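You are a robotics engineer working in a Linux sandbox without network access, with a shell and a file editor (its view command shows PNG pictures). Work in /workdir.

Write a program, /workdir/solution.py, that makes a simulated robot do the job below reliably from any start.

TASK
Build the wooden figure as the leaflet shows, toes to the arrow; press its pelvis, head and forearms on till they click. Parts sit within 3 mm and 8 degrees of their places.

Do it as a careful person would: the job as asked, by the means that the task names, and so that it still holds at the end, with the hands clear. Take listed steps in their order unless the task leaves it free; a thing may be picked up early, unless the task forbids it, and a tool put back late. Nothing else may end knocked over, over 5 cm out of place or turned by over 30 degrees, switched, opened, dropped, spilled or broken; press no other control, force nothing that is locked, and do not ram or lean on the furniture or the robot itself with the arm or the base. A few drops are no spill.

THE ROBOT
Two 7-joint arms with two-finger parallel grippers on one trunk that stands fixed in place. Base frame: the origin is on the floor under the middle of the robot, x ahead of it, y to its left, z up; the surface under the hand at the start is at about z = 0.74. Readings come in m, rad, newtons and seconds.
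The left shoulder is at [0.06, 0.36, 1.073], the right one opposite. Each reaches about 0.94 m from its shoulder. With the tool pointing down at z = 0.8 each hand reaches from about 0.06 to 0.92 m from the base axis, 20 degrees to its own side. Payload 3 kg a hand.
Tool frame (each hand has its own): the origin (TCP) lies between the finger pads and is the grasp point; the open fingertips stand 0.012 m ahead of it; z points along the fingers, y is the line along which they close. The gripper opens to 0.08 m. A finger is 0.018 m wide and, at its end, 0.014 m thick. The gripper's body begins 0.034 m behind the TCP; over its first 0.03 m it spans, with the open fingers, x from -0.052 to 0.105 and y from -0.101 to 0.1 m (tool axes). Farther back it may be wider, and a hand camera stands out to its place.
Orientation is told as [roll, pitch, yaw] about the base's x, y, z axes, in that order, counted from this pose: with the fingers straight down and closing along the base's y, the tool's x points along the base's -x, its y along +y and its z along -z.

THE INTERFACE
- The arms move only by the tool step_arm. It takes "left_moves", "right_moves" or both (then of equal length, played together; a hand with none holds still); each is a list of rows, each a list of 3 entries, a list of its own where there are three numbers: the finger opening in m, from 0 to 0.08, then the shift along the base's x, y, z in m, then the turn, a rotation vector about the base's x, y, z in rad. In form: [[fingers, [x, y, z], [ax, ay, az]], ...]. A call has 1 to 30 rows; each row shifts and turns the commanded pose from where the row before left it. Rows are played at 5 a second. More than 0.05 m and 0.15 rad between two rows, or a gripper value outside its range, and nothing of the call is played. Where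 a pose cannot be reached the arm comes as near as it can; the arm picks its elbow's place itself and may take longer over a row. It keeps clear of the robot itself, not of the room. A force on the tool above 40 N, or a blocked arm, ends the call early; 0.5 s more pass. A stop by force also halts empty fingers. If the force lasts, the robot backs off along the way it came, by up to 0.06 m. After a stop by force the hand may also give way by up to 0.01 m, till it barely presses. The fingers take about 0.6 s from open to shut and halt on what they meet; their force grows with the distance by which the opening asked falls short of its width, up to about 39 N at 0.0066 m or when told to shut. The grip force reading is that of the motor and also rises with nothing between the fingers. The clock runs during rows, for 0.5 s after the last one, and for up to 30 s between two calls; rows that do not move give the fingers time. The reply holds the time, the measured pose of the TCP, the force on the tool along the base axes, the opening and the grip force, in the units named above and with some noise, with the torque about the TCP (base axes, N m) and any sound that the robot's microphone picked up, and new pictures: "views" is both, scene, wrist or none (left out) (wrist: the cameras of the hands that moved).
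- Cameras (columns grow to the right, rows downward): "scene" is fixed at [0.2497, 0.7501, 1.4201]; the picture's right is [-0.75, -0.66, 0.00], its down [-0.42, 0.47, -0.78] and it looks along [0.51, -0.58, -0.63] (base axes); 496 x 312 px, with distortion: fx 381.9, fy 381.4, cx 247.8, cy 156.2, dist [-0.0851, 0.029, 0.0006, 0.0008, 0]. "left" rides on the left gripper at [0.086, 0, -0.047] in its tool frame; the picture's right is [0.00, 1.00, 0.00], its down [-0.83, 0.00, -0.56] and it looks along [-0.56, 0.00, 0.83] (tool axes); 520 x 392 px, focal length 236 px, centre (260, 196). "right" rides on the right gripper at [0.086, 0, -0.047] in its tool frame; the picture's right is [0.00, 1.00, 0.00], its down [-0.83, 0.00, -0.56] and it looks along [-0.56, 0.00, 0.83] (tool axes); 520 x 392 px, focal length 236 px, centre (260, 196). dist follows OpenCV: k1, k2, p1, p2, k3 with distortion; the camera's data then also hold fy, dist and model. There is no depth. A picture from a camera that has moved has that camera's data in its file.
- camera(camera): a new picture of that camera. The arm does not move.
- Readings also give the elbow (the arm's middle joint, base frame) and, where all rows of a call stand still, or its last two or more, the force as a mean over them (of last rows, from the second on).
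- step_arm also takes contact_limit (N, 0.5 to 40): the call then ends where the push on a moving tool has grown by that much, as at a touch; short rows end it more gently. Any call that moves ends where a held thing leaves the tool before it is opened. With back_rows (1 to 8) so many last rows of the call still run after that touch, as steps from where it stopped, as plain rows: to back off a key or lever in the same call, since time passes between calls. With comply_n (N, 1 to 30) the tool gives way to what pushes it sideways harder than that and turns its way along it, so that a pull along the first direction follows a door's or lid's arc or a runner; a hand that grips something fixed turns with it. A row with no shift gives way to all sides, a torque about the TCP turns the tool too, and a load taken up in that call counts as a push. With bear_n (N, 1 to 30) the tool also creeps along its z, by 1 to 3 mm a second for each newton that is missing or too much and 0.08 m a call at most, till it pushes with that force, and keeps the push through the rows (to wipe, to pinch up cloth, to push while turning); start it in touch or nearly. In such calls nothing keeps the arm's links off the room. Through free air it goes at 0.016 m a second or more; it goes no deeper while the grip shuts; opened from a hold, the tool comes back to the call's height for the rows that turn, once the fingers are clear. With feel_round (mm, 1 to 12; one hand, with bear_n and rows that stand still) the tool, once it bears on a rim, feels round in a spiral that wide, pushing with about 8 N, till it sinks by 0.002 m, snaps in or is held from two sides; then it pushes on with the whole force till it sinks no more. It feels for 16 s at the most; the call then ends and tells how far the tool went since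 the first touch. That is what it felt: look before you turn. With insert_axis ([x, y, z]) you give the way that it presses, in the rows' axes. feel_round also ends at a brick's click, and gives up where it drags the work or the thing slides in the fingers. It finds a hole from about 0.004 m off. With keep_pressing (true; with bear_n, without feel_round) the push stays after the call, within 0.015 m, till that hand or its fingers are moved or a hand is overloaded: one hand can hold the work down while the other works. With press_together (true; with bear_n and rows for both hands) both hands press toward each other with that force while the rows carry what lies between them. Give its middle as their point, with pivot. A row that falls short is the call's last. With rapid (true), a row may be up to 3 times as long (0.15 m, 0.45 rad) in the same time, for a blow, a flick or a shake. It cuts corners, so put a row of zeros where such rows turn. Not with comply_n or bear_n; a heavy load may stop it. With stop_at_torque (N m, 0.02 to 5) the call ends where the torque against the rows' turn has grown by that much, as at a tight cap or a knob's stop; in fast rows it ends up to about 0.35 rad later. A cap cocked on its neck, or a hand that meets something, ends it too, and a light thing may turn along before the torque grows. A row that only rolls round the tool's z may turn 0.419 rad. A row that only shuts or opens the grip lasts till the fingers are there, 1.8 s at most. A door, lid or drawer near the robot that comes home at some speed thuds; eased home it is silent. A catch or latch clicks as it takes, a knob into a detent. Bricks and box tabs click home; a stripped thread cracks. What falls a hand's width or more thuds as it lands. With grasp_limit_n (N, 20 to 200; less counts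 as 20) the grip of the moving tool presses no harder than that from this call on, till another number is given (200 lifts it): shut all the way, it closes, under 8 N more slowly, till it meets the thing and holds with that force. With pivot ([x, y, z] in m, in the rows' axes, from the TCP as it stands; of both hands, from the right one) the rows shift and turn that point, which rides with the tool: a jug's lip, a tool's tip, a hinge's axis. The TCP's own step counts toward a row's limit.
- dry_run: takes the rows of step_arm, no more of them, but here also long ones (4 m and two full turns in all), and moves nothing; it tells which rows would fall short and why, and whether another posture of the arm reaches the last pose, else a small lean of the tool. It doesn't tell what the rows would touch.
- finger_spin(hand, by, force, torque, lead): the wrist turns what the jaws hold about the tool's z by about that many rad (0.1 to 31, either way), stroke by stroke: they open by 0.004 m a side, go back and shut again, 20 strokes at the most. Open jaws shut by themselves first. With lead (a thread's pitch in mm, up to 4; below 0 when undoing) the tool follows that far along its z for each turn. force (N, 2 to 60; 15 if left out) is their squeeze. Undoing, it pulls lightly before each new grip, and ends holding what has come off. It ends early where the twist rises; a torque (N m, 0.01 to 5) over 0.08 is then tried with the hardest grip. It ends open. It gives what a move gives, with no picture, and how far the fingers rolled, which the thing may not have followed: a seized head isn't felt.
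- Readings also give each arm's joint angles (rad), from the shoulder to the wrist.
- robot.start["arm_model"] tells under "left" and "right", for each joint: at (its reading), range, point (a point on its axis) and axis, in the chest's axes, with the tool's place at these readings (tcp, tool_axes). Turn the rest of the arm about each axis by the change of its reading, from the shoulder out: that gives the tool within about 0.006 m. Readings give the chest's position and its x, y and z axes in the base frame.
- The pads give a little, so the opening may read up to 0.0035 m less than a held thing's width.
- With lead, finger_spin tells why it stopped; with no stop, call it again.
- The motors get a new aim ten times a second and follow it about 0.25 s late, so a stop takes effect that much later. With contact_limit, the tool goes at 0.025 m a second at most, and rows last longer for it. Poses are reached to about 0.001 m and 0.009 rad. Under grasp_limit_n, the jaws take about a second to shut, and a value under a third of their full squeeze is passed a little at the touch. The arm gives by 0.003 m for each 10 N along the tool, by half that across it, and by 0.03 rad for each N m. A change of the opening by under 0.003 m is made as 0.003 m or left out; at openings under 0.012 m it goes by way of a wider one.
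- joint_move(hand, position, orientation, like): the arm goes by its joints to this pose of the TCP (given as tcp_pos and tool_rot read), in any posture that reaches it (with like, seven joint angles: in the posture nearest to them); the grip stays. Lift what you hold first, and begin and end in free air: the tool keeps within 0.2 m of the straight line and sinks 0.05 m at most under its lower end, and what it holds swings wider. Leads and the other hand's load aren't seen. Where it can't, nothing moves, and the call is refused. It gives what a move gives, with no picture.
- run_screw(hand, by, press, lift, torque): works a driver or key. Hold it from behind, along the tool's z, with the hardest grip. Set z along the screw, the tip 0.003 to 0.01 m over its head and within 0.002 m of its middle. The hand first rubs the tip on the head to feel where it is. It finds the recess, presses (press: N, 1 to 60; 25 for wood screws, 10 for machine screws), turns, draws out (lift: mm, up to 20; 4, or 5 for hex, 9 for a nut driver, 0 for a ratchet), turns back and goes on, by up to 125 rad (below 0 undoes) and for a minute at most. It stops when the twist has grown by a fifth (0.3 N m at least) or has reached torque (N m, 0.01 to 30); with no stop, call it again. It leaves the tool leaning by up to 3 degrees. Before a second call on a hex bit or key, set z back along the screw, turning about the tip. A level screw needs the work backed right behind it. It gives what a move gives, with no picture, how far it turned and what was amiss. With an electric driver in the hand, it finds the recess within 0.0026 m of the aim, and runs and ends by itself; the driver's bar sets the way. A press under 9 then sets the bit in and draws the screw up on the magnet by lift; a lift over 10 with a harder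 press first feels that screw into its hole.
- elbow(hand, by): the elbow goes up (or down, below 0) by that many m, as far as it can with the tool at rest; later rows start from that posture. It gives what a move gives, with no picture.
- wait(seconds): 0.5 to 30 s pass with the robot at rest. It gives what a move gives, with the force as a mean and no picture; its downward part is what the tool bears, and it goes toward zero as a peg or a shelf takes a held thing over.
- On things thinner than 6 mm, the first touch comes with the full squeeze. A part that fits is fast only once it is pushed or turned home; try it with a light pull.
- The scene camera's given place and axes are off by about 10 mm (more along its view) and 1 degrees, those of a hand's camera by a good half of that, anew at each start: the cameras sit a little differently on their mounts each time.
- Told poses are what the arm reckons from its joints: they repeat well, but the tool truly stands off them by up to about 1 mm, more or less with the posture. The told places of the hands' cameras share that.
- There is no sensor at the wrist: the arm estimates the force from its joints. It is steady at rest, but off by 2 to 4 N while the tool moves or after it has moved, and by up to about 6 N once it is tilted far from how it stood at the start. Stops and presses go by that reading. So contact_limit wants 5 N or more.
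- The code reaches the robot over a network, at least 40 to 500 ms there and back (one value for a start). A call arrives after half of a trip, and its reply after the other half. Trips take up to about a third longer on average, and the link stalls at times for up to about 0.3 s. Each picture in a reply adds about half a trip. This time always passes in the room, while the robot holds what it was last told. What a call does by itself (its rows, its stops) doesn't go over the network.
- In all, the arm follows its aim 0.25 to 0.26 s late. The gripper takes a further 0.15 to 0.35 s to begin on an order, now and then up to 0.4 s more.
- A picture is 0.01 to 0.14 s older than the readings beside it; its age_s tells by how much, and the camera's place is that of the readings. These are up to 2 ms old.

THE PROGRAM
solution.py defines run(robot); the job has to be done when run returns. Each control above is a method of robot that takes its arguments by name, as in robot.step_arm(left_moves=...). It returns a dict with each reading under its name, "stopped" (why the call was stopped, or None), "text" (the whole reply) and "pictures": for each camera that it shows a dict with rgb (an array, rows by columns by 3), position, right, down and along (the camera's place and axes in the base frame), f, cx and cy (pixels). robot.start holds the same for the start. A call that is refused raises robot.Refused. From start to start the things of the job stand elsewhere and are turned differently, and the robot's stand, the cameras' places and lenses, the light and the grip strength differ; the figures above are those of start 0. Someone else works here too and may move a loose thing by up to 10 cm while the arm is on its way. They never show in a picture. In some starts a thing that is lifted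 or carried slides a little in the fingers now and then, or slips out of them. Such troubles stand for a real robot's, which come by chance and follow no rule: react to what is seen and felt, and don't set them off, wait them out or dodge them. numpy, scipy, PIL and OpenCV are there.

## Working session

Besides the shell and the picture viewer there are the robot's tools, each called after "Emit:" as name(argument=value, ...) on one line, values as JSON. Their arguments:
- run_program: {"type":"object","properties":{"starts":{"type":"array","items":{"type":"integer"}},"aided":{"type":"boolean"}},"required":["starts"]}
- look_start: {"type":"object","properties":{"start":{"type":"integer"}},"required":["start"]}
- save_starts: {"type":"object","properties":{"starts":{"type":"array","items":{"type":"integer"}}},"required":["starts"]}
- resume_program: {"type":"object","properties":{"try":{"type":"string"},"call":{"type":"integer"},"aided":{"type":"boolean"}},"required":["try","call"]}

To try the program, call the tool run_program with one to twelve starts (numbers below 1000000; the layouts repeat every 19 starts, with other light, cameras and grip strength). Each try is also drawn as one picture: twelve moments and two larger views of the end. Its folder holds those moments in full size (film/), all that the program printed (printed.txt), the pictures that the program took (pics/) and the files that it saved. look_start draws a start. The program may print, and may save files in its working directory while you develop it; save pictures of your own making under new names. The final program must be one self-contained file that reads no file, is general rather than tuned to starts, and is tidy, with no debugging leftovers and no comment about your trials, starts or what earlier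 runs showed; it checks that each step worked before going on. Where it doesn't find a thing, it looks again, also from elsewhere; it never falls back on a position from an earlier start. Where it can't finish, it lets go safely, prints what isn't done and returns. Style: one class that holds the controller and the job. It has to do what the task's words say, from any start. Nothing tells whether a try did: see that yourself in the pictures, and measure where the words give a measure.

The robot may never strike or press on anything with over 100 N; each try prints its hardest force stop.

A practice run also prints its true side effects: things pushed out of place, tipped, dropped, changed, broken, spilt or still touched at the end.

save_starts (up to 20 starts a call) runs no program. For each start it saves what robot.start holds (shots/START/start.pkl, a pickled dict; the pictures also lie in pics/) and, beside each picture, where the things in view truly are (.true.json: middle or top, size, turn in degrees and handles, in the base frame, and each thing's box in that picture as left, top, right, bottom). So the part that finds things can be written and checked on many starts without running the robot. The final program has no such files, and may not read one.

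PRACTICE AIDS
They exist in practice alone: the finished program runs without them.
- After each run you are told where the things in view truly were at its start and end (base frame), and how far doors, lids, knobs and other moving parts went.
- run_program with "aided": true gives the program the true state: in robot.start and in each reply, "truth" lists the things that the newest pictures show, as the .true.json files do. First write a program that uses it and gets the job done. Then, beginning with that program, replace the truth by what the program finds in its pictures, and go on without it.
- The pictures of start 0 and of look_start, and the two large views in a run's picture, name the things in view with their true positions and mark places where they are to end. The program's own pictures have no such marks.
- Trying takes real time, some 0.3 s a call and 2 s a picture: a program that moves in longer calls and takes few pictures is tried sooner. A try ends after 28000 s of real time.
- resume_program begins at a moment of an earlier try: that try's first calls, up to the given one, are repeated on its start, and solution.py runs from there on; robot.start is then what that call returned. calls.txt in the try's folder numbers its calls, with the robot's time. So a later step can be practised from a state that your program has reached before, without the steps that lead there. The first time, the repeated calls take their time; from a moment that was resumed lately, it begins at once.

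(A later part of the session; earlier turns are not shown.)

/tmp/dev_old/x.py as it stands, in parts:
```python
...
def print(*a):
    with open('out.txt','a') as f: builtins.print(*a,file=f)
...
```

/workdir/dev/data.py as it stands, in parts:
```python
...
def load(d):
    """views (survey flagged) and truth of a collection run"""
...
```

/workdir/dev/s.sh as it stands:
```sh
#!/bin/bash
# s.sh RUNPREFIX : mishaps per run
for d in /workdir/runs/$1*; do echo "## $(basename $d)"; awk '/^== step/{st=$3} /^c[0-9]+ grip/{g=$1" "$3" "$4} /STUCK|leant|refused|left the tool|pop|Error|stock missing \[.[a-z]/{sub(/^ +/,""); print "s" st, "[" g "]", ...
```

Emit:
run_program(starts=[74,81,82,83,84,85], aided=true)

```text
start 74: the program ran to its end; ended at 1298 s after 501 calls; force stops 0; side effects: none; picture: runs/032_start74/film.png
truly, at the start (base frame, m): figure base middle [0.563, -0.082, 0.832], turned -117.0 degrees; figure foot middle [0.785, -0.003, 0.747], turned 180.0 degrees; figure shin middle [0.492, 0.08, 0.769], turned 90.0 degrees; knee ball middle [0.758, 0.285, 0.747], turned -110.0 degrees; figure thigh middle [0.72, 0.331, 0.769], turned -169.0 degrees; figure foot middle [0.772, 0.096, 0.747], turned -174.0 degrees; figure shin middle [0.539, 0.328, 0.769], turned 119.0 degrees; knee ball middle [0.477, 0.151, 0.747], turned -142.0 degrees; figure thigh middle [0.537, 0.164, 0.777], turned 176.0 degrees; waist ball middle [0.721, -0.095, 0.748], turned -151.0 degrees; figure chest middle [0.682, -0.492, 0.77], turned -170.0 degrees; figure neck middle [0.755, -0.326, 0.754], turned -106.0 degrees; upper arm middle [0.698, -0.021, 0.77], turned 21.0 degrees; upper arm middle [0.94, -0.361, 0.77], turned 34.0 degrees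; figure pelvis middle [0.531, -0.252, 0.753], turned 66.0 degrees; figure head middle [0.836, -0.159, 0.753], turned 147.0 degrees
truly, at the end (base frame, m): figure base middle [0.605, 0.001, 0.832], turned -90.0 degrees; figure foot middle [0.592, -0.013, 0.769], turned -90.0 degrees; figure shin middle [0.604, -0.013, 0.806], turned 125.0 degrees; knee ball middle [0.605, 0.015, 0.842], turned 171.0 degrees; figure thigh middle [0.605, 0.015, 0.878], turned 152.0 degrees; figure foot middle [0.592, 0.015, 0.769], turned -91.0 degrees; figure shin middle [0.605, 0.015, 0.806], turned 158.0 degrees; knee ball middle [0.605, -0.013, 0.842], turned -179.0 degrees; figure thigh middle [0.604, -0.013, 0.878], turned 164.0 degrees; waist ball middle [0.605, 0.0, 0.948], turned -140.0 degrees; figure chest middle [0.605, 0.001, 0.986], turned -87.0 degrees; figure neck middle [0.605, 0.001, 1.014], turned -106.0 degrees; upper arm middle [0.601, 0.06, 1.022], turned -37.0 degrees; upper arm middle [0.608, -0.059, 1.022], turned -11.0 degrees; figure pelvis middle [0.605, 0.001, 0.971], turned 90.0 degrees; figure forearm middle [0.61, -0.103, 1.057], turned -178.0 degrees
The figure is built.
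done 499 202 1297.6

start 81: the program ran to its end; ended at 1320 s after 512 calls; force stops 0; side effects: none; picture: runs/032_start81/film.png
truly, at the start (base frame, m): figure base middle [0.707, -0.04, 0.832], turned -74.0 degrees; figure foot middle [0.569, -0.111, 0.747], turned -177.0 degrees; figure shin middle [0.852, -0.026, 0.769], turned 178.0 degrees; knee ball middle [0.644, 0.079, 0.747], turned 31.0 degrees; figure thigh middle [0.551, 0.073, 0.769], turned 132.0 degrees; figure foot middle [0.622, 0.168, 0.747], turned -160.0 degrees; figure shin middle [0.564, 0.124, 0.769], turned -179.0 degrees; knee ball middle [0.528, 0.337, 0.747], turned -96.0 degrees; figure thigh middle [0.744, 0.214, 0.777], turned 103.0 degrees; waist ball middle [0.709, -0.422, 0.756], turned -53.0 degrees; figure chest middle [0.912, -0.133, 0.77], turned 141.0 degrees; figure neck middle [0.819, -0.219, 0.754], turned -47.0 degrees; upper arm middle [0.789, -0.151, 0.77], turned 157.0 degrees; upper arm middle [0.864, -0.226, 0.77], turned -58.0 degrees; figure pelvis middle [0.783, -0.211, 0.757], turned 163.0 degrees; figure head middle [0.554, -0.219, 0.753], turned 54.0 degrees
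truly, at the end (base frame, m): figure base middle [0.604, -0.009, 0.832], turned -89.0 degrees; figure foot middle [0.591, 0.005, 0.769], turned -91.0 degrees; figure shin middle [0.604, -0.023, 0.806], turned -136.0 degrees; knee ball middle [0.604, -0.023, 0.842], turned 41.0 degrees; figure thigh middle [0.603, 0.005, 0.878], turned -174.0 degrees; figure foot middle [0.592, -0.023, 0.769], turned -91.0 degrees; figure shin middle [0.603, 0.005, 0.806], turned -146.0 degrees; knee ball middle [0.604, 0.005, 0.842], turned -125.0 degrees; figure thigh middle [0.604, -0.023, 0.878], turned 28.0 degrees; waist ball middle [0.603, -0.009, 0.948], turned 3.0 degrees; figure chest middle [0.604, -0.009, 0.986], turned 94.0 degrees; figure neck middle [0.604, -0.009, 1.014], turned -19.0 degrees; upper arm middle [0.609, -0.068, 1.022], turned 86.0 degrees; upper arm middle [0.599, 0.051, 1.022], turned 0.0 degrees; figure pelvis middle [0.604, -0.009, 0.971], turned 92.0 degrees; figure head middle [0.604, -0.009, 1.041], turned 159.0 degrees
The figure is built.
done 512 204 1320.2

start 82: the program ran to its end; ended at 1252 s after 550 calls; force stops 0; side effects: none; picture: runs/032_start82/film.png
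truly, at the start (base frame, m): figure base middle [0.72, 0.047, 0.832], turned -166.0 degrees; figure foot middle [0.531, 0.48, 0.747], turned 34.0 degrees; figure shin middle [0.607, 0.25, 0.769], turned 40.0 degrees; knee ball middle [0.774, 0.235, 0.755], turned 39.0 degrees; figure thigh middle [0.671, 0.163, 0.769], turned 31.0 degrees; figure foot middle [0.616, 0.375, 0.747], turned -84.0 degrees; figure shin middle [0.666, 0.238, 0.769], turned 71.0 degrees; knee ball middle [0.847, 0.058, 0.747], turned -143.0 degrees; figure thigh middle [0.828, 0.263, 0.777], turned 118.0 degrees; waist ball middle [0.694, -0.213, 0.756], turned 57.0 degrees; figure chest middle [0.749, -0.414, 0.77], turned -142.0 degrees; figure neck middle [0.856, -0.214, 0.746], turned 144.0 degrees; upper arm middle [0.547, -0.189, 0.77], turned -44.0 degrees; upper arm middle [0.598, -0.035, 0.77], turned 83.0 degrees; figure pelvis middle [0.601, -0.438, 0.75], turned -42.0 degrees; figure head middle [0.846, -0.032, 0.753], turned -148.0 degrees
truly, at the end (base frame, m): figure base middle [0.603, 0.0, 0.832], turned -91.0 degrees; figure foot middle [0.59, -0.013, 0.769], turned -94.0 degrees; figure shin middle [0.603, 0.014, 0.806], turned 49.0 degrees; knee ball middle [0.603, 0.014, 0.842], turned -22.0 degrees; figure thigh middle [0.602, -0.014, 0.878], turned 12.0 degrees; figure foot middle [0.591, 0.014, 0.769], turned -89.0 degrees; figure shin middle [0.602, -0.014, 0.806], turned 57.0 degrees; knee ball middle [0.602, -0.014, 0.842], turned -82.0 degrees; figure thigh middle [0.603, 0.014, 0.878], turned 89.0 degrees; waist ball middle [0.603, -0.001, 0.948], turned 65.0 degrees; figure chest middle [0.602, 0.0, 0.986], turned -92.0 degrees; figure neck middle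 [0.603, -0.001, 1.014], turned -134.0 degrees; upper arm middle [0.604, 0.059, 1.022], turned 22.0 degrees; upper arm middle [0.6, -0.059, 1.022], turned -26.0 degrees; figure pelvis middle [0.603, 0.0, 0.971], turned 88.0 degrees; figure head middle [0.603, 0.0, 1.041], turned -179.0 degrees
The figure is built.
done 550 228 1251.6

start 83: the program ran to its end; ended at 1448 s after 601 calls; force stops 0; side effects: none; picture: runs/032_start83/film.png
truly, at the start (base frame, m): figure base middle [0.73, 0.02, 0.832], turned -90.0 degrees; figure foot middle [0.605, 0.202, 0.747], turned 94.0 degrees; figure shin middle [0.882, -0.013, 0.769], turned -130.0 degrees; knee ball middle [0.837, 0.127, 0.747], turned -27.0 degrees; figure thigh middle [0.568, 0.442, 0.769], turned 132.0 degrees; figure foot middle [0.605, 0.105, 0.747], turned -145.0 degrees; figure shin middle [0.574, -0.117, 0.769], turned 61.0 degrees; knee ball middle [0.57, 0.16, 0.747], turned 163.0 degrees; figure thigh middle [0.66, 0.149, 0.769], turned 171.0 degrees; waist ball middle [0.692, -0.112, 0.748], turned 177.0 degrees; figure chest middle [0.546, -0.361, 0.77], turned 98.0 degrees; figure neck middle [0.872, -0.094, 0.746], turned -129.0 degrees; upper arm middle [0.542, -0.232, 0.77], turned 150.0 degrees; upper arm middle [0.538, -0.062, 0.77], turned 47.0 degrees; figure pelvis middle [0.62, -0.015, 0.75], turned -1.0 degrees; figure head middle [0.685, -0.173, 0.761], turned -12.0 degrees
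truly, at the end (base frame, m): figure base middle [0.622, -0.022, 0.832], turned -89.0 degrees; figure foot middle [0.61, -0.008, 0.769], turned -91.0 degrees; figure shin middle [0.622, -0.035, 0.806], turned -45.0 degrees; knee ball middle [0.622, -0.035, 0.842], turned -11.0 degrees; figure thigh middle [0.622, -0.008, 0.878], turned 97.0 degrees; figure foot middle [0.61, -0.035, 0.769], turned -90.0 degrees; figure shin middle [0.622, -0.008, 0.806], turned 90.0 degrees; knee ball middle [0.623, -0.008, 0.842], turned 170.0 degrees; figure thigh middle [0.623, -0.035, 0.878], turned -162.0 degrees; waist ball middle [0.622, -0.022, 0.948], turned 177.0 degrees; figure chest middle [0.622, -0.021, 0.986], turned 92.0 degrees; figure neck middle [0.622, -0.021, 1.014], turned -135.0 degrees; upper arm middle [0.621, 0.038, 1.022], turned 18.0 degrees; upper arm middle [0.624, -0.081, 1.022], turned -35.0 degrees; figure pelvis middle [0.622, -0.022, 0.971], turned 91.0 degrees; figure head middle [0.623, -0.022, 1.041], turned -96.0 degrees
The figure is built.
done 597 245 1447.6

start 84: the program ran to its end; ended at 1378 s after 495 calls; force stops 0; side effects: none; picture: runs/032_start84/film.png
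truly, at the start (base frame, m): figure base middle [0.849, -0.052, 0.832], turned 81.0 degrees; figure foot middle [0.83, 0.377, 0.747], turned -76.0 degrees; figure shin middle [0.786, 0.169, 0.777], turned -18.0 degrees; knee ball middle [0.602, 0.353, 0.747], turned -105.0 degrees; figure thigh middle [0.551, 0.315, 0.769], turned 165.0 degrees; figure foot middle [0.552, 0.205, 0.747], turned 172.0 degrees; figure shin middle [0.632, 0.012, 0.769], turned -112.0 degrees; knee ball middle [0.598, 0.151, 0.747], turned -73.0 degrees; figure thigh middle [0.629, 0.087, 0.769], turned -135.0 degrees; waist ball middle [0.707, -0.095, 0.748], turned -87.0 degrees; figure chest middle [0.733, -0.389, 0.778], turned -108.0 degrees; figure neck middle [0.523, -0.236, 0.746], turned 86.0 degrees; upper arm middle [0.753, -0.152, 0.748], turned -3.0 degrees; upper arm middle [0.58, -0.372, 0.77], turned 23.0 degrees; figure pelvis middle [0.613, -0.135, 0.752], turned -163.0 degrees; figure head middle [0.549, -0.091, 0.753], turned 41.0 degrees
truly, at the end (base frame, m): figure base middle [0.673, -0.002, 0.832], turned -91.0 degrees; figure foot middle [0.661, 0.013, 0.769], turned -94.0 degrees; figure shin middle [0.674, 0.012, 0.806], turned -49.0 degrees; knee ball middle [0.674, 0.012, 0.842], turned -136.0 degrees; figure thigh middle [0.674, 0.012, 0.878], turned 137.0 degrees; figure foot middle [0.661, -0.016, 0.769], turned -90.0 degrees; figure shin middle [0.673, -0.016, 0.806], turned -112.0 degrees; knee ball middle [0.673, -0.016, 0.842], turned -63.0 degrees; figure thigh middle [0.673, -0.016, 0.878], turned -124.0 degrees; waist ball middle [0.674, -0.001, 0.948], turned -55.0 degrees; figure chest middle [0.674, -0.002, 0.986], turned -92.0 degrees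; figure neck middle [0.673, -0.002, 1.015], turned 42.0 degrees; upper arm middle [0.672, -0.061, 1.022], turned -66.0 degrees; upper arm middle [0.675, 0.057, 1.022], turned -27.0 degrees; figure pelvis middle [0.673, -0.002, 0.971], turned 89.0 degrees; figure head middle [0.673, -0.003, 1.043], turned 112.0 degrees
The figure is built.
done 495 202 1377.5

start 85: the program ran to its end; ended at 1132 s after 458 calls; force stops 0; side effects: none; picture: runs/032_start85/film.png
truly, at the start (base frame, m): figure base middle [0.867, 0.024, 0.832], turned 179.0 degrees; figure foot middle [0.755, 0.115, 0.747], turned 122.0 degrees; figure shin middle [0.778, 0.205, 0.769], turned 14.0 degrees; knee ball middle [0.617, 0.293, 0.747], turned -162.0 degrees; figure thigh middle [0.563, 0.377, 0.769], turned -1.0 degrees; figure foot middle [0.713, 0.186, 0.747], turned -7.0 degrees; figure shin middle [0.746, 0.344, 0.777], turned -133.0 degrees; knee ball middle [0.575, 0.33, 0.747], turned -42.0 degrees; figure thigh middle [0.674, 0.518, 0.769], turned 131.0 degrees; waist ball middle [0.675, 0.085, 0.748], turned 35.0 degrees; figure chest middle [0.888, -0.162, 0.77], turned 175.0 degrees; figure neck middle [0.608, 0.035, 0.746], turned 70.0 degrees; upper arm middle [0.535, -0.23, 0.77], turned 167.0 degrees; upper arm middle [0.636, -0.388, 0.77], turned 124.0 degrees; figure pelvis middle [0.727, -0.011, 0.75], turned 25.0 degrees; figure head middle [0.76, -0.271, 0.761], turned -66.0 degrees
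truly, at the end (base frame, m): figure base middle [0.585, -0.004, 0.832], turned -92.0 degrees; figure foot middle [0.572, 0.011, 0.769], turned -93.0 degrees; figure shin middle [0.584, -0.018, 0.806], turned 19.0 degrees; knee ball middle [0.584, -0.018, 0.842], turned 175.0 degrees; figure thigh middle [0.584, -0.018, 0.878], turned -31.0 degrees; figure foot middle [0.572, -0.017, 0.769], turned -92.0 degrees; figure shin middle [0.585, 0.01, 0.806], turned -172.0 degrees; knee ball middle [0.585, 0.01, 0.842], turned -42.0 degrees; figure thigh middle [0.585, 0.01, 0.878], turned 99.0 degrees; waist ball middle [0.584, -0.004, 0.948], turned 38.0 degrees; figure chest middle [0.585, -0.004, 0.986], turned -92.0 degrees; figure neck middle [0.585, -0.004, 1.014], turned 11.0 degrees; upper arm middle [0.586, 0.055, 1.022], turned 72.0 degrees; upper arm middle [0.583, -0.064, 1.022], turned 165.0 degrees; figure pelvis middle [0.585, -0.004, 0.971], turned 88.0 degrees; figure head middle [0.585, -0.004, 1.041], turned -78.0 degrees
The figure is built.
done 457 184 1131.4
```

```bash
cd /workdir/dev; ./s.sh 032 170 14; for s in 74 81 82 83 84 85; do echo $s $(grep -c -i "snap" ../runs/032_start$s/out.txt); done; grep -n -i "heard" ../runs/032_start84/out.txt | cut -c1-200
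```

```text
## 032_start74
1 s19 [c365 head right] the head can't be brought to its place in this grip @ way_to
2 s22 [c425 upper arm]  it found no way there; nothing moved from [0.22, 1.02, 0.13, 1.25, 0.79, 1.21, 0.96] like [0.06, -0.12, 0.02, 1.89, -0.13, 1.15, -2.41]
## 032_start81
1 s18 [c373 neck right] the fingers met something on their way to the neck @ grip
## 032_start82
1 s9 [c224 knee left] the knee lies otherwise than it seemed @ grip
1 s16 [c318 waist right] the waist is not where it was @ lose
## 032_start83
4 s14 [c304 pelvis left]  it found no way there; nothing moved from [0.05, 0.34, 0.04, 2.46, -0.04, 0.33, -3.0] like [0.91, 0.29, 0.06, 2.24, -2.14, 1.34, -0.53]
1 s23 [c446 forearm right] c499 step_arm lim=None row 6 : the held thing left the tool; the commanded pose is now the me ['heard: thud'] r F[-0.6 1.6 0.7] p[ 598.1 137.3 11
1 s23 [c446 forearm right] the hand was stopped on its way @ look
## 032_start84
## 032_start85
1 s25 [c418 forearm right]  it found no way there; nothing moved from [0.42, 0.2, 0.02, 2.44, -1.39, 0.83, -0.68] like [0.02, -0.15, 0.01, 2.28, 0.99, 1.16, -3.02]
74 4
81 4
82 4
83 4
84 4
85 4
22:   c80 step_arm lim=None None ['heard: thud'] l F[ 1.9 -0.1  1.8] p[674.3  13.3 895.6]
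125:   c308 step_arm lim=20 None ['heard: snap'] r F[-4.6 -3.6 23.5] p[672.  -2. 925.]
171:   c391 step_arm lim=12 None ['heard: snap'] r F[ 3.3  2.1 13.6] p[ 673.2   -2.5 1046.3]
207:   c453 step_arm lim=12 None ['heard: snap'] r F[0.3 5.8 6.9] p[ 675.6   93.2 1054.7]
220:   c471 step_arm lim=12 None ['heard: snap'] r F[-0.2 -5.6  6. ] p[ 669.6 -117.8 1071. ]
```

```bash
cd /workdir/dev; cat motion.py
```

```text
from shapes import *
from scipy.spatial import cKDTree
from scipy.sparse.csgraph import dijkstra
import itertools

HANDS = {"left": 1, "right": -1}
OPEN = 0.08
WALL_GAP = 0.02
MOUNT = frame([0.086, 0, -0.047], [-0.56, 0, 0.83], Y)


class Stuck(Exception):
    """A step could not be done as planned."""


def euler(R):
    """Roll, pitch and yaw of a tool orientation, as the robot tells them."""
    R = R @ TOOL_DOWN
    roll = np.arctan2(R[2, 1], R[2, 2])
    R = R @ turn(X, -roll)[:3, :3]
    return [roll, np.arctan2(-R[2, 0], R[2, 2]), np.arctan2(-R[0, 1], R[1, 1])]


def shifted(T, by):
    return pose(T[:3, 3] + by, T[:3, :3])


def gap(A, B):
    """The shift and the turn, in base axes, that lead from pose A to pose B."""
    return B[:3, 3] - A[:3, 3], Rotation.from_matrix(B[:3, :3] @ A[:3, :3].T).as_rotvec()


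def close(A, B, shift, twist):
    """Whether two poses differ by less than a shift and a turn."""
    return bool((np.linalg.norm(gap(A, B), axis=1) < [shift, twist]).all())


def aimed(eye, at, heading):
    """The tool pose that puts its camera at eye, looking at a point, with the fingers toward heading."""
    along = unit(np.subtract(at, eye))
    return frame(eye, along, np.cross(heading, along)) @ inv(MOUNT)


def arm_balls(arm, q):
    """Centres and radii of balls around the forearm, the wrist and (the last five) the gripper."""
    points, axes, tool = forward(arm, q)
    elbow, wrist = points[:, 3], points[:, 4]
    along, inward = arm["axes"][0, 2] * axes[:, 4], arm["axes"][0, 2] * axes[:, 5]
    forearm = [(0, -0.005, 0.058), (0, 0.04, 0.06), (0, 0.085, 0.06), (0.06, 0.08, 0.055), (0.12, 0.06, 0.06), (0.18, 0.035, 0.065),
               (0.24, 0.005, 0.066), (0.31, 0, 0.068)]
    balls = [(wrist - back * along + aside * inward, radius) for back, aside, radius in forearm]
    balls += [(elbow + side * 0.06 * axes[:, 3], 0.075) for side in (1, -1)]
    local = [((0, 0, -0.2), 0.055), ((0, 0, -0.25), 0.05), ((0, 0, -0.01), 0.035), ((0, 0, -0.09), 0.06),
             ((0, 0.07, -0.08), 0.055), ((0, -0.07, -0.08), 0.055), ((0.08, 0, -0.055), 0.035)]
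    balls += [(tool[:, :3, 3] + tool[:, :3, :3] @ centre, radius) for centre, radius in local]
    return np.stack([centre for centre, _ in balls], 1), np.array([radius for _, radius in balls]), tool


def other(hand):
    return "right" if hand == "left" else "left"


def backed(T, by):
    """A tool pose drawn back along the fingers."""
    return T @ pose([0, 0, -by])


class Motion:
    def __init__(self, robot):
        self.robot = robot
        self.state = dict(robot.start)
        self.clicks = 0
        self.arms = {hand: arm_from(robot.start, hand) for hand in HANDS}
        self.opening = {hand: OPEN for hand in HANDS}
        self.held = {hand: None for hand in HANDS}
        self.trail = {hand: [self.joints(hand)] for hand in HANDS}
        self.parking = {}
        for hand, side in HANDS.items():
            q, cost = postures(self.arms[hand], frame([0.34, 0.38 * side, 1.14], -Z, -X)[None])
            self.parking[hand] = q[0, cost.argmin()]
        self.random = np.random.default_rng(0)
        self.way_out = {hand: None for hand in HANDS}
        self.last_goal, self.shunned = None, []
        self.parts = [SimpleNamespace(number=k, kind=kind, T=None, mounted=kind == "base", carrier=None, height=TABLE, sure=True)
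                      for k, kind in enumerate(STOCK)]
        self.base, self.boards = self.parts[0], []
        self.mount_error = {hand: np.zeros(6) for hand in HANDS}
        self.gains = {hand: np.ones(3) for hand in HANDS}
        self.unseen = np.zeros((0, 3))
        self.fixtures = block(np.arange(0.3, 1.0, 0.02), np.arange(-0.6, 0.7, 0.02), [TABLE + 0.19])
        self.fixtures[(self.fixtures[:, 0] > 0.75) & (self.fixtures[:, 1] > -0.05), 2] = TABLE + 0.25
        self.front, self.back, self.end = 0.3, 1.0, -0.52

    # ---- moving ----

    def call(self, control, **arguments):
        reply = getattr(self.robot, control)(**arguments)
        self.state.update(reply)
        heard = " ".join(line for line in reply["text"].splitlines() if line.startswith("heard"))
        self.clicks += heard.count("snap") + heard.count("click") - heard.count("pop")
        return reply

    def tool(self, hand):
        rotation = Rotation.from_euler("xyz", self.state[hand + "_tool_rot"]).as_matrix()
        return pose(self.state[hand + "_tcp_pos"], rotation @ TOOL_DOWN)

    def joints(self, hand):
        return np.array(self.state[hand + "_joint angles"])

    def width(self, hand):
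        return self.state[hand + "_grip_width"]

    def rows(self, hand, goals, step):
        """Rows that lead the tool from pose to pose in straight lines."""
        rows = []
        for here, goal in zip([self.tool(hand)] + goals, goals):
            shift, twist = gap(here, goal)
            count = min(int(max(np.linalg.norm(shift) / step, np.linalg.norm(twist) / 0.08)) + 1, 29 // len(goals))
            rows += [[self.opening[hand], list(shift / count), list(twist / count)]] * count
        return rows + [[self.opening[hand], [0, 0, 0], [0, 0, 0]]]

    def slide(self, hand, *goals, step=0.015, **options):
        return self.call("step_arm", **{hand + "_moves": self.rows(hand, list(goals), step)}, **options)

    def fingers(self, hand, opening, rows=3, **options):
        self.opening[hand] = opening
        return self.call("step_arm", **{hand + "_moves": [[opening, [0, 0, 0], [0, 0, 0]]] * rows}, **options)

    def figure(self):
        """The base and the parts on it."""
        return [part for part in self.parts if part.mounted]

    def standing(self, *ignored):
        """The parts whose places are known and that no hand carries."""
        ignored = [*ignored, *self.held.values()] + self.figure() * (self.base in self.held.values())
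        return [part for part in self.parts if part.T is not None and part not in ignored]

    def obstacles(self, *ignored):
        """Points on the easel, the pegs and the known parts, and where something unseen may be."""
        return np.vstack([self.fixtures, self.unseen] + [apply(part.T, SHAPES[part.kind].skin) for part in self.standing(*ignored)])

    def level(self, points):
        """The height of what lies under points: the table, a board or the figure's base."""
        z = np.where(board_distance(self.boards, points) < 0.002, BOARD, TABLE)
        if self.base in self.standing():
            z = np.where(np.linalg.norm(points[..., :2] - self.base.T[:2, 3], axis=-1) < 0.069, TABLE + 0.022, z)
        return z

    def wall_distance(self, points):
        return np.minimum(self.back - points[..., 0], points[..., 1] - self.end + WALL_GAP)

    def gripper_room(self, tools, opening, points):
        """How far the gripper stays from the points, the table and the walls at each tool pose, up to 3 cm."""
        tools, boxes = np.array(tools), gripper_boxes(opening)
        corners = np.vstack([block(*box.T) for box in boxes])
        low, high = corners.min(0) - 0.03, corners.max(0) + 0.03
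        middle = tools[:, :3, 3] - 0.08 * tools[:, :3, 2]
        points = points[((points > middle.min(0) - 0.19) & (points < middle.max(0) + 0.19)).all(1)]
        room = []
        for T in tools:
            local = (points - T[:3, 3]) @ T[:3, :3]
            local = local[((local > low) & (local < high)).all(1)]
            room.append(box_distance(boxes, local).min(initial=0.03))
        placed = corners @ tools[:, :3, :3].transpose(0, 2, 1) + tools[:, None, :3, 3]
        return np.minimum(room, np.minimum(placed[..., 2] - self.level(placed) + 0.002, self.wall_distance(placed) - 0.005).min(1))

    def arm_room(self, hand, q, tree):
        """How far the arm behind the gripper stays from obstacles, walls and the other arm in each posture."""
        centres, radii, _ = arm_balls(self.arms[hand], q)
        second = other(hand)
        aside = self.joints(second) if self.held[second] else self.parking[second]
        apart = np.linalg.norm(centres[:, :, None] - arm_balls(self.arms[second], aside[None])[0], axis=-1) - radii[:, None] - radii
        centres, radii = centres[:, :-5], radii[:-5]
        near = np.minimum(tree.query(centres, distance_upper_bound=0.12)[0], self.wall_distance(centres))
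        near = np.minimum(near, centres[..., 2] - BOARD)
        return np.minimum((near - radii).min(1), apart.min((1, 2)))

    def room(self, hand, q, space):
        """How far the whole arm stays from everything in each posture; what it holds is also kept over the table."""
        tools, tree = forward(self.arms[hand], q)[2], space.tree
        room = np.minimum(self.arm_room(hand, q, tree), self.gripper_room(tools, self.width(hand), tree.data))
        part = self.held[hand]
        if part:
            skin = apply(part.grip, SHAPES[part.kind].skin[::3]) @ tools[:, :3, :3].transpose(0, 2, 1) + tools[:, None, :3, 3]
            near = np.minimum(tree.query(skin, distance_upper_bound=0.03)[0], skin[..., 2] - BOARD)
            room = np.min([room, near.min(1), self.wall_distance(skin).min(1), tools[:, 0, 3] - self.front + space.overhang], 0)
            if part.kind == "base":
                room[(tools @ part.grip)[:, 2, 2] < (self.tool(hand) @ part.grip)[2, 2] - 0.04] = -1
        return room

    def reach(self, hand, chains, tree):
        """For each chain of nearby tool poses, the best posture at its first pose and its cost (infinite: none)."""
        arm, chains = self.arms[hand], np.array(chains)
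        q, cost = postures(arm, chains[:, 0])
        cost = cost + 0.05 * abs(q - self.joints(hand)).max(2)
        for T in (T for side, T in self.shunned if side == hand):
            cost += 1.5 * np.exp(-(((chains[:, 0] - T) * [2, 2, 2, 20]) ** 2).sum((1, 2)))[:, None]
        which = np.nonzero(np.isfinite(cost))
        if len(which[0]):
            following = q[which]
            room = self.arm_room(hand, following, tree)
            fine = room > 0.012
            for k in range(1, chains.shape[1]):
                before = following
                following, met = settle(arm, chains[which[0], k], before, 7, margin=0.08, pull=0.0)
                fine &= met & (abs(following - before).max(1) < 0.7) & (self.arm_room(hand, following, tree) > 0.005)
            cost[which] = np.where(fine, cost[which] + 30 * np.maximum(0.04 - room, 0), np.inf)
        best = cost.argmin(1)
        return q[np.arange(len(q)), best], cost.min(1)

    def waypoints(self, hand, start, goal, scatter):
        """The start, the goal, and raised, withdrawn or earlier postures to go by, strewn wider with scatter."""
        arm, seeds, vias = self.arms[hand], [], []
        for q, T in zip((start, goal), forward(arm, np.array([start, goal]))[2]):
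            inward = unit((arm["points"][0] - T[:3, 3]) * [1, 1, 0])
            for back, rise, draw in [(0.05, 0.02, 0), (0, 0.08, 0), (0.03, 0.16, 0.03), (0.08, 0.05, 0.1), (0, 0.27, 0.12)] * (1 + 2 * scatter):
                vias.append(shifted(backed(T, back), rise * Z + draw * inward + self.random.normal(0, 0.025 * scatter, 3)))
                seeds.append(q + self.random.normal(0, 0.1 * scatter, 7))
        q, met = settle(arm, np.array(vias), np.array(seeds), 12, margin=0.1, pull=0.0)
        hubs = start + self.random.uniform(0, 1, (16, 7)) * (goal - start)
        hubs[:, :4] += self.random.uniform(0.3, 1, (16, 1)) * ([0.0, -0.3, 0.0, 2.0] - hubs[:, :4])
        return np.vstack([start, goal, q[met], hubs, self.parking[hand], *self.trail[hand][-5:]])

    def passable(self, hand, ends, rooms, space):
        """Whether the joints can go straight from one posture to another; rooms tell how tight the two ends are."""
        count = int(np.clip(np.linalg.norm((ends[1] - ends[0]) * [40, 40, 30, 30, 18, 18, 8]), 4, 60))
        q, steps = np.linspace(*ends, count), np.arange(count)
        track = forward(self.arms[hand], q)[2][:, :3, 3]
        swing = np.linalg.norm(track - np.linspace(track[0], track[-1], count), axis=1).max()
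        first, last = rooms - 0.2 * abs(rooms)
        need = np.minimum(first + 0.002 * (steps - 1), last + 0.002 * (steps[::-1] - 1))
        need = np.clip(need, min(0.003, rooms.min() - 0.001), space.margin)
        return (swing < 0.19 and track[:, 2].min() > track[[0, -1], 2].min() - 0.04
                and all((self.room(hand, q[k::3], space) >= need[k::3]).all() for k in range(3)))

    def travel(self, hand, goal, posture=None):
        """Go to a tool pose in free air by the joints, round whatever is in the way; an idle other hand goes aside."""
        if not self.held[other(hand)] and posture is not self.parking[hand]:
            self.park(other(hand))
        tree, self.last_goal = cKDTree(self.obstacles()), (hand, goal)
        if posture is None:
            (posture,), (cost,) = self.reach(hand, [[goal]], tree)
            if not np.isfinite(cost):
                raise Stuck("a pose is out of reach")
        for scatter, margin, overhang in ((0, 0.02, 0.01), (1, 0.015, 0.04), (1, 0.01, 0.1), (2, 0.005, 0.3)):
            if self.route(hand, goal, posture, SimpleNamespace(tree=tree, scatter=scatter, margin=margin, overhang=overhang)):
                return
        raise Stuck("there is no free way")

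    def route(self, hand, goal, posture, space):
        """Look for the shortest free chain of joint moves to a posture and follow it; tells whether there was one."""
        nodes = self.waypoints(hand, self.joints(hand), posture, space.scatter)
        tools, rooms = forward(self.arms[hand], nodes)[2], self.room(hand, nodes, space)
        tools[1] = goal
        length, checked, here = abs(nodes[:, None] - nodes).max(2) + 0.7, set(), 0
        length[2:, 2:] += 4 * np.maximum(TABLE + 0.4 - np.minimum.outer(tools[2:, 2, 3], tools[2:, 2, 3]), 0)
        if self.held[hand]:
            length += 8 * np.maximum(tools[:, 2, 3] - tools[:2, 2, 3].max() - 0.07, 0)
        length[2:][rooms[2:] < 0.6 * space.margin] = np.inf
        while here != 1:
            onward, legs = dijkstra(length.T, indices=1, return_predecessors=True)[1], []
            if onward[here] < 0 or len(checked) > 150 * (1 + space.scatter):
                return False
            while not legs or legs[-1][1] != 1:
                at = legs[-1][1] if legs else here
                legs.append((at, onward[at]))
            unchecked = [leg for leg in legs if leg not in checked]
            if unchecked:
                leg = unchecked[-1]
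                checked.add(leg)
                if not self.passable(hand, nodes[list(leg)], rooms[list(leg)], space):
                    length[leg] = np.inf
                continue
            ahead = onward[here]
            try:
                reply = self.call("joint_move", hand=hand, position=list(tools[ahead, :3, 3]),
                                  orientation=euler(tools[ahead, :3, :3]), like=list(nodes[ahead]))
            except self.robot.Refused:
                length[here, ahead] = np.inf
                continue
            if reply["stopped"]:
                raise Stuck("the arm was stopped on its way")
            self.trail[hand].append(self.joints(hand))
            here = ahead
        return True

    def parked(self, hand):
        return abs(self.joints(hand) - self.parking[hand]).max() < 0.1

    def park(self, hand):
        if not self.parked(hand):
            self.travel(hand, forward(self.arms[hand], self.parking[hand][None])[2][0], self.parking[hand])
```

```bash
cd /workdir/dev; sed -n 160,180p ../runs/032_start84/out.txt | cut -c1-230; echo; grep -B1 -A3 "heard: snap" ../runs/032_start85/out.txt | sed -n 6,12p | cut -c1-230;  ls ../runs/032_start84 ../runs/032_start84/film
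```

```text
c367 grip head right at[535.  -75.1 755.1] tilt0 w29+16 cost0.6
   v149 see head d[ 0.6 -0.8  1. ] sh1.00/126 err[ 0.6 -0.2  2.3] tilt92/92 yaw43/41
   v151 grip head d[ 1.2 -0.1  0.2] a[-0.   0.6  0.1] sh1.00/30 err[-0.2  0.7  3.2] tilt1/3 yaw59/113
   v152 carrier pelvis d[0.1 0.1 0.4] a[ 0.1  0.2 -0.7] sh0.88/24 err[-0.8  0.5  0.2] tilt0/0 yaw88/89
   v153 carrier pelvis d[ 0.  -0.  -0.1] a[ 0.  -0.  -0.7] sh0.85/27 err[-0.7  0.5  0.1] tilt0/0 yaw87/89
   v153 c380 over seat [ 0.1 -0.8 17.2] pin14 F[0.3 2.8 5.2]
   v154 c382 over seat [-1.   0.3  9.7] pin14 F[0.  1.9 8.7]
   v157 carrier pelvis d[ 0.  -0.  -0.1] a[ 0.  -0.  -0.4] sh0.90/29 err[-0.7  0.4  0. ] tilt0/0 yaw87/89
   v157 c387 over seat [ 0.2  0.6 17.3] pin14 F[1.3 2.7 6.6]
   v158 c389 over seat [-1.1  0.4  9.4] pin14 F[2.7 2.2 9.2]
   v158 c389 over seat [-1.1  0.4  9.4] pin14 F[2.7 2.2 9.2]
   c391 step_arm lim=12 None ['heard: snap'] r F[ 3.3  2.1 13.6] p[ 673.2   -2.5 1046.3]
   v159 sits head True d[ 0.1 -0.5  3.9] sh0.98/51 w0.97 err[ 0.3  1.5 -2.1] tilt0/3 yaw57/111
== step 20 press the clicking parts home c393 t1088.2 real823
== step 21 put the left upper arm on c393 t1088.2 real823
c393 grip upper arm right at[ 579.6 -371.6  741.1] tilt38 w17+16 cost1.0
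   v161 see upper arm d[ 0.7 -0.1  0.8] sh0.96/114 err[0.3 0.3 2.6] tilt0/0 yaw-96/23
   v162 grip upper arm d[ 0.1 -0.6  0.2] a[-0.2  0.3 -0.1] sh0.93/47 err[ 0.8 -0.   2.1] tilt1/1 yaw-96/24
   v164 carrier chest d[-0.   0.8  1. ] a[ 0.  -0.1  2.7] sh1.00/87 err[0.2 1.3 1.2] tilt0/0 yaw-91/-91
   v165 carrier chest d[0.  0.2 0. ] a[ 0.  -0.   0.1] sh0.88/24 err[0.2 1.4 1.3] tilt0/0 yaw-90/-91
   v165 c408 over seat [-0.2  0.4 20.8] pin18 F[1.  2.2 5. ]

--
   v142 c355 over seat [ 0.3 -0.3  8.1] pin14 F[3.3 3.  5.3]
   c357 step_arm lim=12 None ['heard: snap'] r F[ 2.   2.4 13.3] p[ 591.    -9.6 1042.7]
   v143 sits head True d[0.2 0.4 1.1] sh1.00/41 w0.97 err[-0.2 -0.4 -0.1] tilt0/1 yaw-121/-78
== step 20 press the clicking parts home c359 t871.8 real700
== step 21 put the left upper arm on c359 t871.8 real700
--
../runs/032_start84:
calls.txt
film
film.png
joints.pkl
out.txt
pics
printed.txt
scene.pkl
solution.py
state0.pkl
state1.pkl
state10.pkl
state11.pkl
state12.pkl
state13.pkl
state14.pkl
state15.pkl
state16.pkl
state17.pkl
state18.pkl
state19.pkl
state2.pkl
state20.pkl
state21.pkl
state22.pkl
state23.pkl
state24.pkl
state25.pkl
state26.pkl
state27.pkl
state28.pkl
state29.pkl
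state3.pkl
state4.pkl
state5.pkl
state6.pkl
state7.pkl
state8.pkl
state9.pkl
views.pkl

../runs/032_start84/film:
00_0s.png
01_40s.png
02_104s.png
03_152s.png
04_216s.png
05_304s.png
06_458s.png
07_631s.png
08_870s.png
09_1022s.png
10_1194s.png
11_1378s.png
```

```bash
cd /workdir/dev; cat harness.py
```

```text
"""dev wrapper: logs everything, saves views and per-step states"""
import re, sys, os, time, pickle, traceback, builtins
import job, sight, find, motion
from job import *
np.set_printoptions(precision=1,suppress=True,linewidth=200)
NAMES={'figure base':'base','figure foot':'foot','figure shin':'shin','knee ball':'knee','figure thigh':'thigh','waist ball':'waist','figure chest':'chest','figure neck':'neck','upper arm':'upper arm','figure pelvis':'pelvis','figure head':'head','figure forearm':'forearm'}
def log(*a):
    with open('out.txt','a') as f: builtins.print(*a,file=f)
def job_print(t):
    if not t.startswith('Mishap'): builtins.print(t[:200])
    elif not isinstance(sys.exc_info()[1],Stuck): log('!! Error',traceback.format_exc()[-700:])
job.print=job_print
mm=lambda v:np.asarray(v)*1000
def stuck_init(self,*a): Exception.__init__(self,*a); log('!! STUCK',*a,'@',traceback.extract_stack()[-2].name)
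Stuck.__init__=stuck_init
_fit=sight.fit; LAST={'fit':(0,0,0)}
def fit_spy(*a,**k): r=_fit(*a,**k); LAST['fit']=r; return r
sight.fit=job.fit=fit_spy
def sh(): return f'sh{LAST["fit"][1]:.2f}/{LAST["fit"][2]}'
class Dev(Job):
    tries=8
    def __init__(s,robot,saved=None):
        if saved: s.__dict__.update(saved); s.robot=robot; s.state.update(robot.start); s.patch()
        else: super().__init__(robot); s.n=0
        s.nv=0; s.vf=open('views.pkl','wb'); s.t0=time.time()
    def patch(s):
        for k,v in vars(Job(SimpleNamespace(start=s.state))).items(): s.__dict__.setdefault(k,v)
        for k,t in figure_seats().items():
            if k!='base': s.seats[k].at,s.seats[k].pin,s.seats[k].spins=t.at,t.pin,t.spins; s.seats[k].__dict__.setdefault('threaded',False)
            s.seats[k].on_base=t.on_base; p=s.seats[k].part
            if p is not None: p.__dict__.setdefault('carrier',None if k=='base' else s.seats[k].carrier.part); p.__dict__.setdefault('height',TABLE+t.on_base[2,3])
        if s.base_home is None and s.site is not None: s.base_home=facing(s.site)
        for p in s.parts:
            for k,v in (('carrier',None),('height',TABLE),('sure',True)): p.__dict__.setdefault(k,v)
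    first=0
    def steps(s):
        s.list=super().steps()[s.first:int(open('/workdir/dev/last.txt').read())+1 if os.path.exists('/workdir/dev/last.txt') else None]; s.step=s.first-1; return s.list
    def persist(s,step,*a,**k):
        if step==s.park: return super().persist(step,*a,**k)
        s.step+=1; log(f'== step {s.step} {s.list[s.step-s.first][0]} c{s.n} t{s.state["time"]:.1f} real{time.time()-s.t0:.0f}')
        d={k:v for k,v in s.__dict__.items() if k not in('robot','vf','list')}; d['state']={k:v for k,v in s.state.items() if k!='pictures'}
        pickle.dump(d,open(f'state{s.step}.pkl','wb'))
        return super().persist(step,*a,tries=min(s.tries,k['tries']))
    def call(s,control,**a):
        try: r=super().call(control,**a)
        except s.robot.Refused as e: log('   refused',control,str(e)[:260],'from',np.round(s.joints(a['hand']),2).tolist() if 'hand' in a else '','like',np.round(a.get('like',0),2).tolist()); raise
        s.n+=1
        with open('joints.pkl','ab') as f: pickle.dump(dict(n=s.n,control=control,args=a,text=r['text'],time=r['time'],q={h:s.joints(h) for h in HANDS},tool={h:s.tool(h) for h in HANDS}),f)
        ex=[l for l in r['text'].split('\n') if not l.startswith(('left_','right_','time','chest','stop')) and 'joints allow' not in l and 'hardest press' not in l]
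        hs=[h for h in HANDS if h+'_moves' in a or a.get('hand')==h]
        if r['stopped'] or ex or a.get('contact_limit',0)>10:
            log(f"   c{s.n} {control} lim={a.get('contact_limit')}",re.sub(r'stopped in |the force on the tool|\(\w+ hand\)','',str(r['stopped']))[:70],ex,*[f"{h[0]} F{np.array(r[h+'_contact_force'])} p{mm(r[h+'_tcp_pos'])}" for h in hs])
        return r
    def look(s,hand,*g,**k):
        s.state.pop('pictures',None)
        try: return super().look(hand,*g,**k)
        finally:
            p=s.state.get('pictures',{}).get(hand)
            if p is not None:
                part=s.held[hand]; pickle.dump(dict(png=cv2.imencode('.png',p['rgb'])[1],told=told_camera(p),err=s.mount_error[hand],gain=s.gains[hand],f=p['f'],centre=np.array([p['cx'],p['cy']])-0.5,tool=s.tool(hand),width=s.width(hand),side=hand,call=s.n,step=getattr(s,'step',-1),
                    held=(part.kind,part.grip) if part else None,held_number=part.number if part else None,numbers=[q.number for q in s.standing()],mounted=[q.mounted for q in s.standing()],
                    tools={h:(s.tool(h),s.width(h),(s.held[h].kind,s.held[h].grip) if s.held[h] else None) for h in HANDS},
                    bodies=[(q.kind,q.T) for q in s.standing()],boards=s.boards,truth=s.state.get('truth')),s.vf); s.vf.flush(); s.nv+=1
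    def terr(s,part,T=None):
        T=part.T if T is None else T
        if T is None: return ''
        c=np.vstack([p.corners for p in SHAPES[part.kind].pieces]); c=apply(T,(c.min(0)+c.max(0))/2)
        ts=[t for t in s.state.get('truth') or [] if NAMES.get(t['name'])==part.kind]
        if not ts: return ''
        t=min(ts,key=lambda t:np.linalg.norm(c-t['centre'])); return f"err{mm(c-t['centre'])} tilt{np.degrees(np.arccos(T[2,2].clip(-1,1))):.0f}/{t['tilt']} yaw{np.degrees(np.arctan2(T[1,0],T[0,0])):.0f}/{t['yaw']:.0f}"
    def measure_grip(s,hand,view,settling):
        p=s.held[hand]; g=p.grip
        try: super().measure_grip(hand,view,settling)
        finally:
            m=SHAPES[p.kind].middle; d=mm(apply(p.grip,m)-apply(g,m)); a=np.degrees(gap(g,p.grip)[1])
            if abs(d).max()>0.5 or abs(a).max()>1 or LAST['fit'][1]<0.7: log(f'   v{s.nv} grip {p.kind} d{d} a{a}',sh(),s.terr(p,view.tool@p.grip))
    def measure_mounted(s,p,views,tip=None):
        g=p.T
        try: super().measure_mounted(p,views,tip)
        finally: log(f'   v{s.nv-1} carrier {p.kind} d{mm(p.T[:3,3]-g[:3,3])} a{np.degrees(gap(g,p.T)[1])}',sh(),s.terr(p))
    def recognise(s,p,views):
        g=p.T; super().recognise(p,views); m=SHAPES[p.kind].middle; log(f'   v{s.nv-1} see {p.kind} d{mm(apply(p.T,m)-apply(g,m))}',sh(),s.terr(p))
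    def sits(s,p,views,least):
        r=super().sits(p,views,least); log(f'   v{s.nv-1} sits {p.kind} {r} d{mm(gap(p.T,LAST["fit"][0])[0])}',sh(),f'w{wood_share(p.kind,LAST["fit"][0],views,s.bodies(p)):.2f}',s.terr(p)); return r
    def refit(s,p,views,tip):
        r=super().refit(p,views,tip)
        if not r: log(f'   v{s.nv-1} weak {p.kind}',sh())
        return r
    def take_stock(s,views):
        super().take_stock(views); log(f'v{s.nv} stock missing',[p.kind for p in s.parts if p.T is None],'lying',[p.kind for p in s.standing() if p.T[2,2]<0.95 and not p.mounted])
    def explore(s):
        super().explore(); log('scene',np.round([s.front,s.back,s.end],2).tolist(),len(s.boards),*[mm(e) for e in s.mount_error.values()])
        pickle.dump({'T':[p.T for p in s.parts]}|{k:getattr(s,k) for k in ('boards','fixtures','front','back','end')}|{'start':{k:v for k,v in s.robot.start.items() if k not in('pictures','truth')}},open('scene.pkl','wb'))
    def grip(s,plan):
        g=plan.grasp; log(f'c{s.n} grip {plan.part.kind} {plan.hand} at{mm(plan.part.T[:3,3])} tilt{np.degrees(np.arccos(-g.tool[2,2].clip(-1,1))):.0f} w{mm(g.width):.0f}+{mm(g.opening-g.width):.0f} cost{plan.cost:.1f}'); super().grip(plan)
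    def put_down(s,hand,goals):
        p=s.held[hand]; super().put_down(hand,goals); log(f'   put {p.kind} at{mm(p.T[:3,3])} z{p.T[2,2]:.2f}',sh())
    def over_seat(s,hand,seat):
        r=super().over_seat(hand,seat); log(f'   v{s.nv-1} c{s.n} over seat {mm(r)} pin{mm(seat.pin):.0f} F{np.array(s.state[hand+"_contact_force"])}'); return r
    def foot_angle(s,seat):
        a=super().foot_angle(seat); log(f'   v{s.nv-1} foot angle {np.degrees(a):.1f}',sh(),s.terr(seat.part)); return a
    def nudge(s,seat,a,b): log(f'   nudge {np.degrees(a):.1f} -> {np.degrees(b):.1f}'); super().nudge(seat,a,b)
def run(robot,cls=Dev):
    first,saved=0,None
    if os.path.exists('/workdir/dev/resume.txt'):
        r,first=open('/workdir/dev/resume.txt').read().split(); first=int(first); saved=pickle.load(open(f'/workdir/runs/{r}/state{first}.pkl','rb'))
    d=cls(robot,saved)
    d.first=first
    try: d.build(); builtins.print('done',d.n,d.nv,d.state['time'])
    except Exception as e: log(traceback.format_exc()[-900:]); builtins.print('failed',repr(e))
```

```bash
cd /workdir/dev; cat > /tmp/tr.py <<'EOF'
import pickle,sys,glob,numpy as np
def views(run):
    with open(f'{run}/views.pkl','rb') as f:
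        while True:
            try: yield pickle.load(f)
            except EOFError: return
for run in sorted(glob.glob('/workdir/runs/'+sys.argv[1])):
    last={}
    for k,v in enumerate(views(run)):
        for t in v.get('truth') or []:
            if t['name'] in ('figure head','figure neck','figure chest','figure pelvis','waist ball','figure base'): last[t['name']]=t
            if t['name']=='figure forearm': last['fa%d'%(t['centre'][1]>last['figure base']['centre'][1]) if 'figure base' in last else 'x']=t
    b=np.array(last['figure base']['centre'])
    print(run[-11:],*[f"{n.split()[-1][:5]} {np.round((np.array(last[n]['centre'])-b)*1000,1).tolist()} t{last[n]['tilt']}" for n in ('figure pelvis','figure neck','figure head','fa0','fa1') if n in last])
EOF
python3 /tmp/tr.py '032*'; python3 /tmp/tr.py '027*'; python3 /tmp/tr.py '026*'
```

```text
032_start74 pelvi [0.0, 0.0, 139.0] t0 neck [0.0, 0.0, 182.0] t0 head [0.0, 0.0, 209.0] t0 fa0 [5.0, -104.0, 225.0] t52 fa1 [-6.0, 103.0, 224.0] t52
032_start81 pelvi [0.0, 0.0, 139.0] t0 neck [0.0, 0.0, 182.0] t0 head [0.0, 0.0, 209.0] t0 fa0 [8.0, -103.0, 224.0] t52
032_start82 pelvi [0.0, 0.0, 139.0] t0 neck [0.0, -1.0, 182.0] t0 head [0.0, 0.0, 209.0] t0 fa0 [37.0, -240.0, -49.0] t0
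032_start83 pelvi [0.0, 0.0, 139.0] t0 neck [0.0, 1.0, 182.0] t0 head [1.0, 0.0, 209.0] t1 fa0 [18.0, -269.0, -4.0] t0 fa1 [-39.0, 114.0, -86.0] t94
032_start84 pelvi [0.0, 0.0, 139.0] t0 neck [0.0, 0.0, 183.0] t0 head [0.0, -1.0, 211.0] t3 fa0 [-33.0, -338.0, -3.0] t1 fa1 [4.0, 104.0, 224.0] t52
032_start85 pelvi [0.0, 0.0, 139.0] t0 neck [0.0, 0.0, 182.0] t0 head [0.0, 0.0, 209.0] t1 fa0 [55.0, -236.0, -49.0] t0
027_start74 pelvi [-85.0, 35.0, 165.0] t9 neck [151.0, -325.0, -78.0] t0 head [232.0, -158.0, -79.0] t92 fa0 [-14.0, -399.0, -49.0] t0
027_start76 pelvi [0.0, 0.0, 139.0] t0 neck [0.0, 0.0, 182.0] t1 head [-1.0, 0.0, 209.0] t1 fa0 [43.0, -231.0, -49.0] t0
027_start77 pelvi [0.0, 0.0, 139.0] t0 neck [0.0, 0.0, 182.0] t0 head [0.0, 0.0, 209.0] t2
027_start78 pelvi [0.0, 0.0, 139.0] t0 neck [0.0, -1.0, 182.0] t0 head [0.0, 0.0, 209.0] t1
027_start79 pelvi [0.0, 0.0, 139.0] t0 neck [0.0, 0.0, 182.0] t0 head [0.0, 0.0, 209.0] t1
027_start80 pelvi [0.0, 0.0, 139.0] t0 neck [0.0, 0.0, 182.0] t1 head [1.0, -1.0, 209.0] t3 fa0 [-6.0, -332.0, -49.0] t0
026_start72 pelvi [0.0, 0.0, 139.0] t0 neck [0.0, 0.0, 182.0] t0 head [0.0, 0.0, 209.0] t1 fa0 [74.0, -395.0, -3.0] t3 fa1 [-10.0, 103.0, 224.0] t52
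026_start73 pelvi [0.0, 0.0, 139.0] t0 neck [0.0, 0.0, 182.0] t0 head [0.0, 0.0, 209.0] t1 fa0 [123.0, -387.0, -49.0] t0
026_start74 pelvi [-73.0, -252.0, -79.0] t92 neck [151.0, -326.0, -78.0] t0 head [232.0, -159.0, -79.0] t92 fa0 [-14.0, -340.0, -49.0] t0
026_start75 pelvi [0.0, 0.0, 139.0] t0 neck [0.0, 0.0, 182.0] t179 head [1.0, 0.0, 209.0] t1
```

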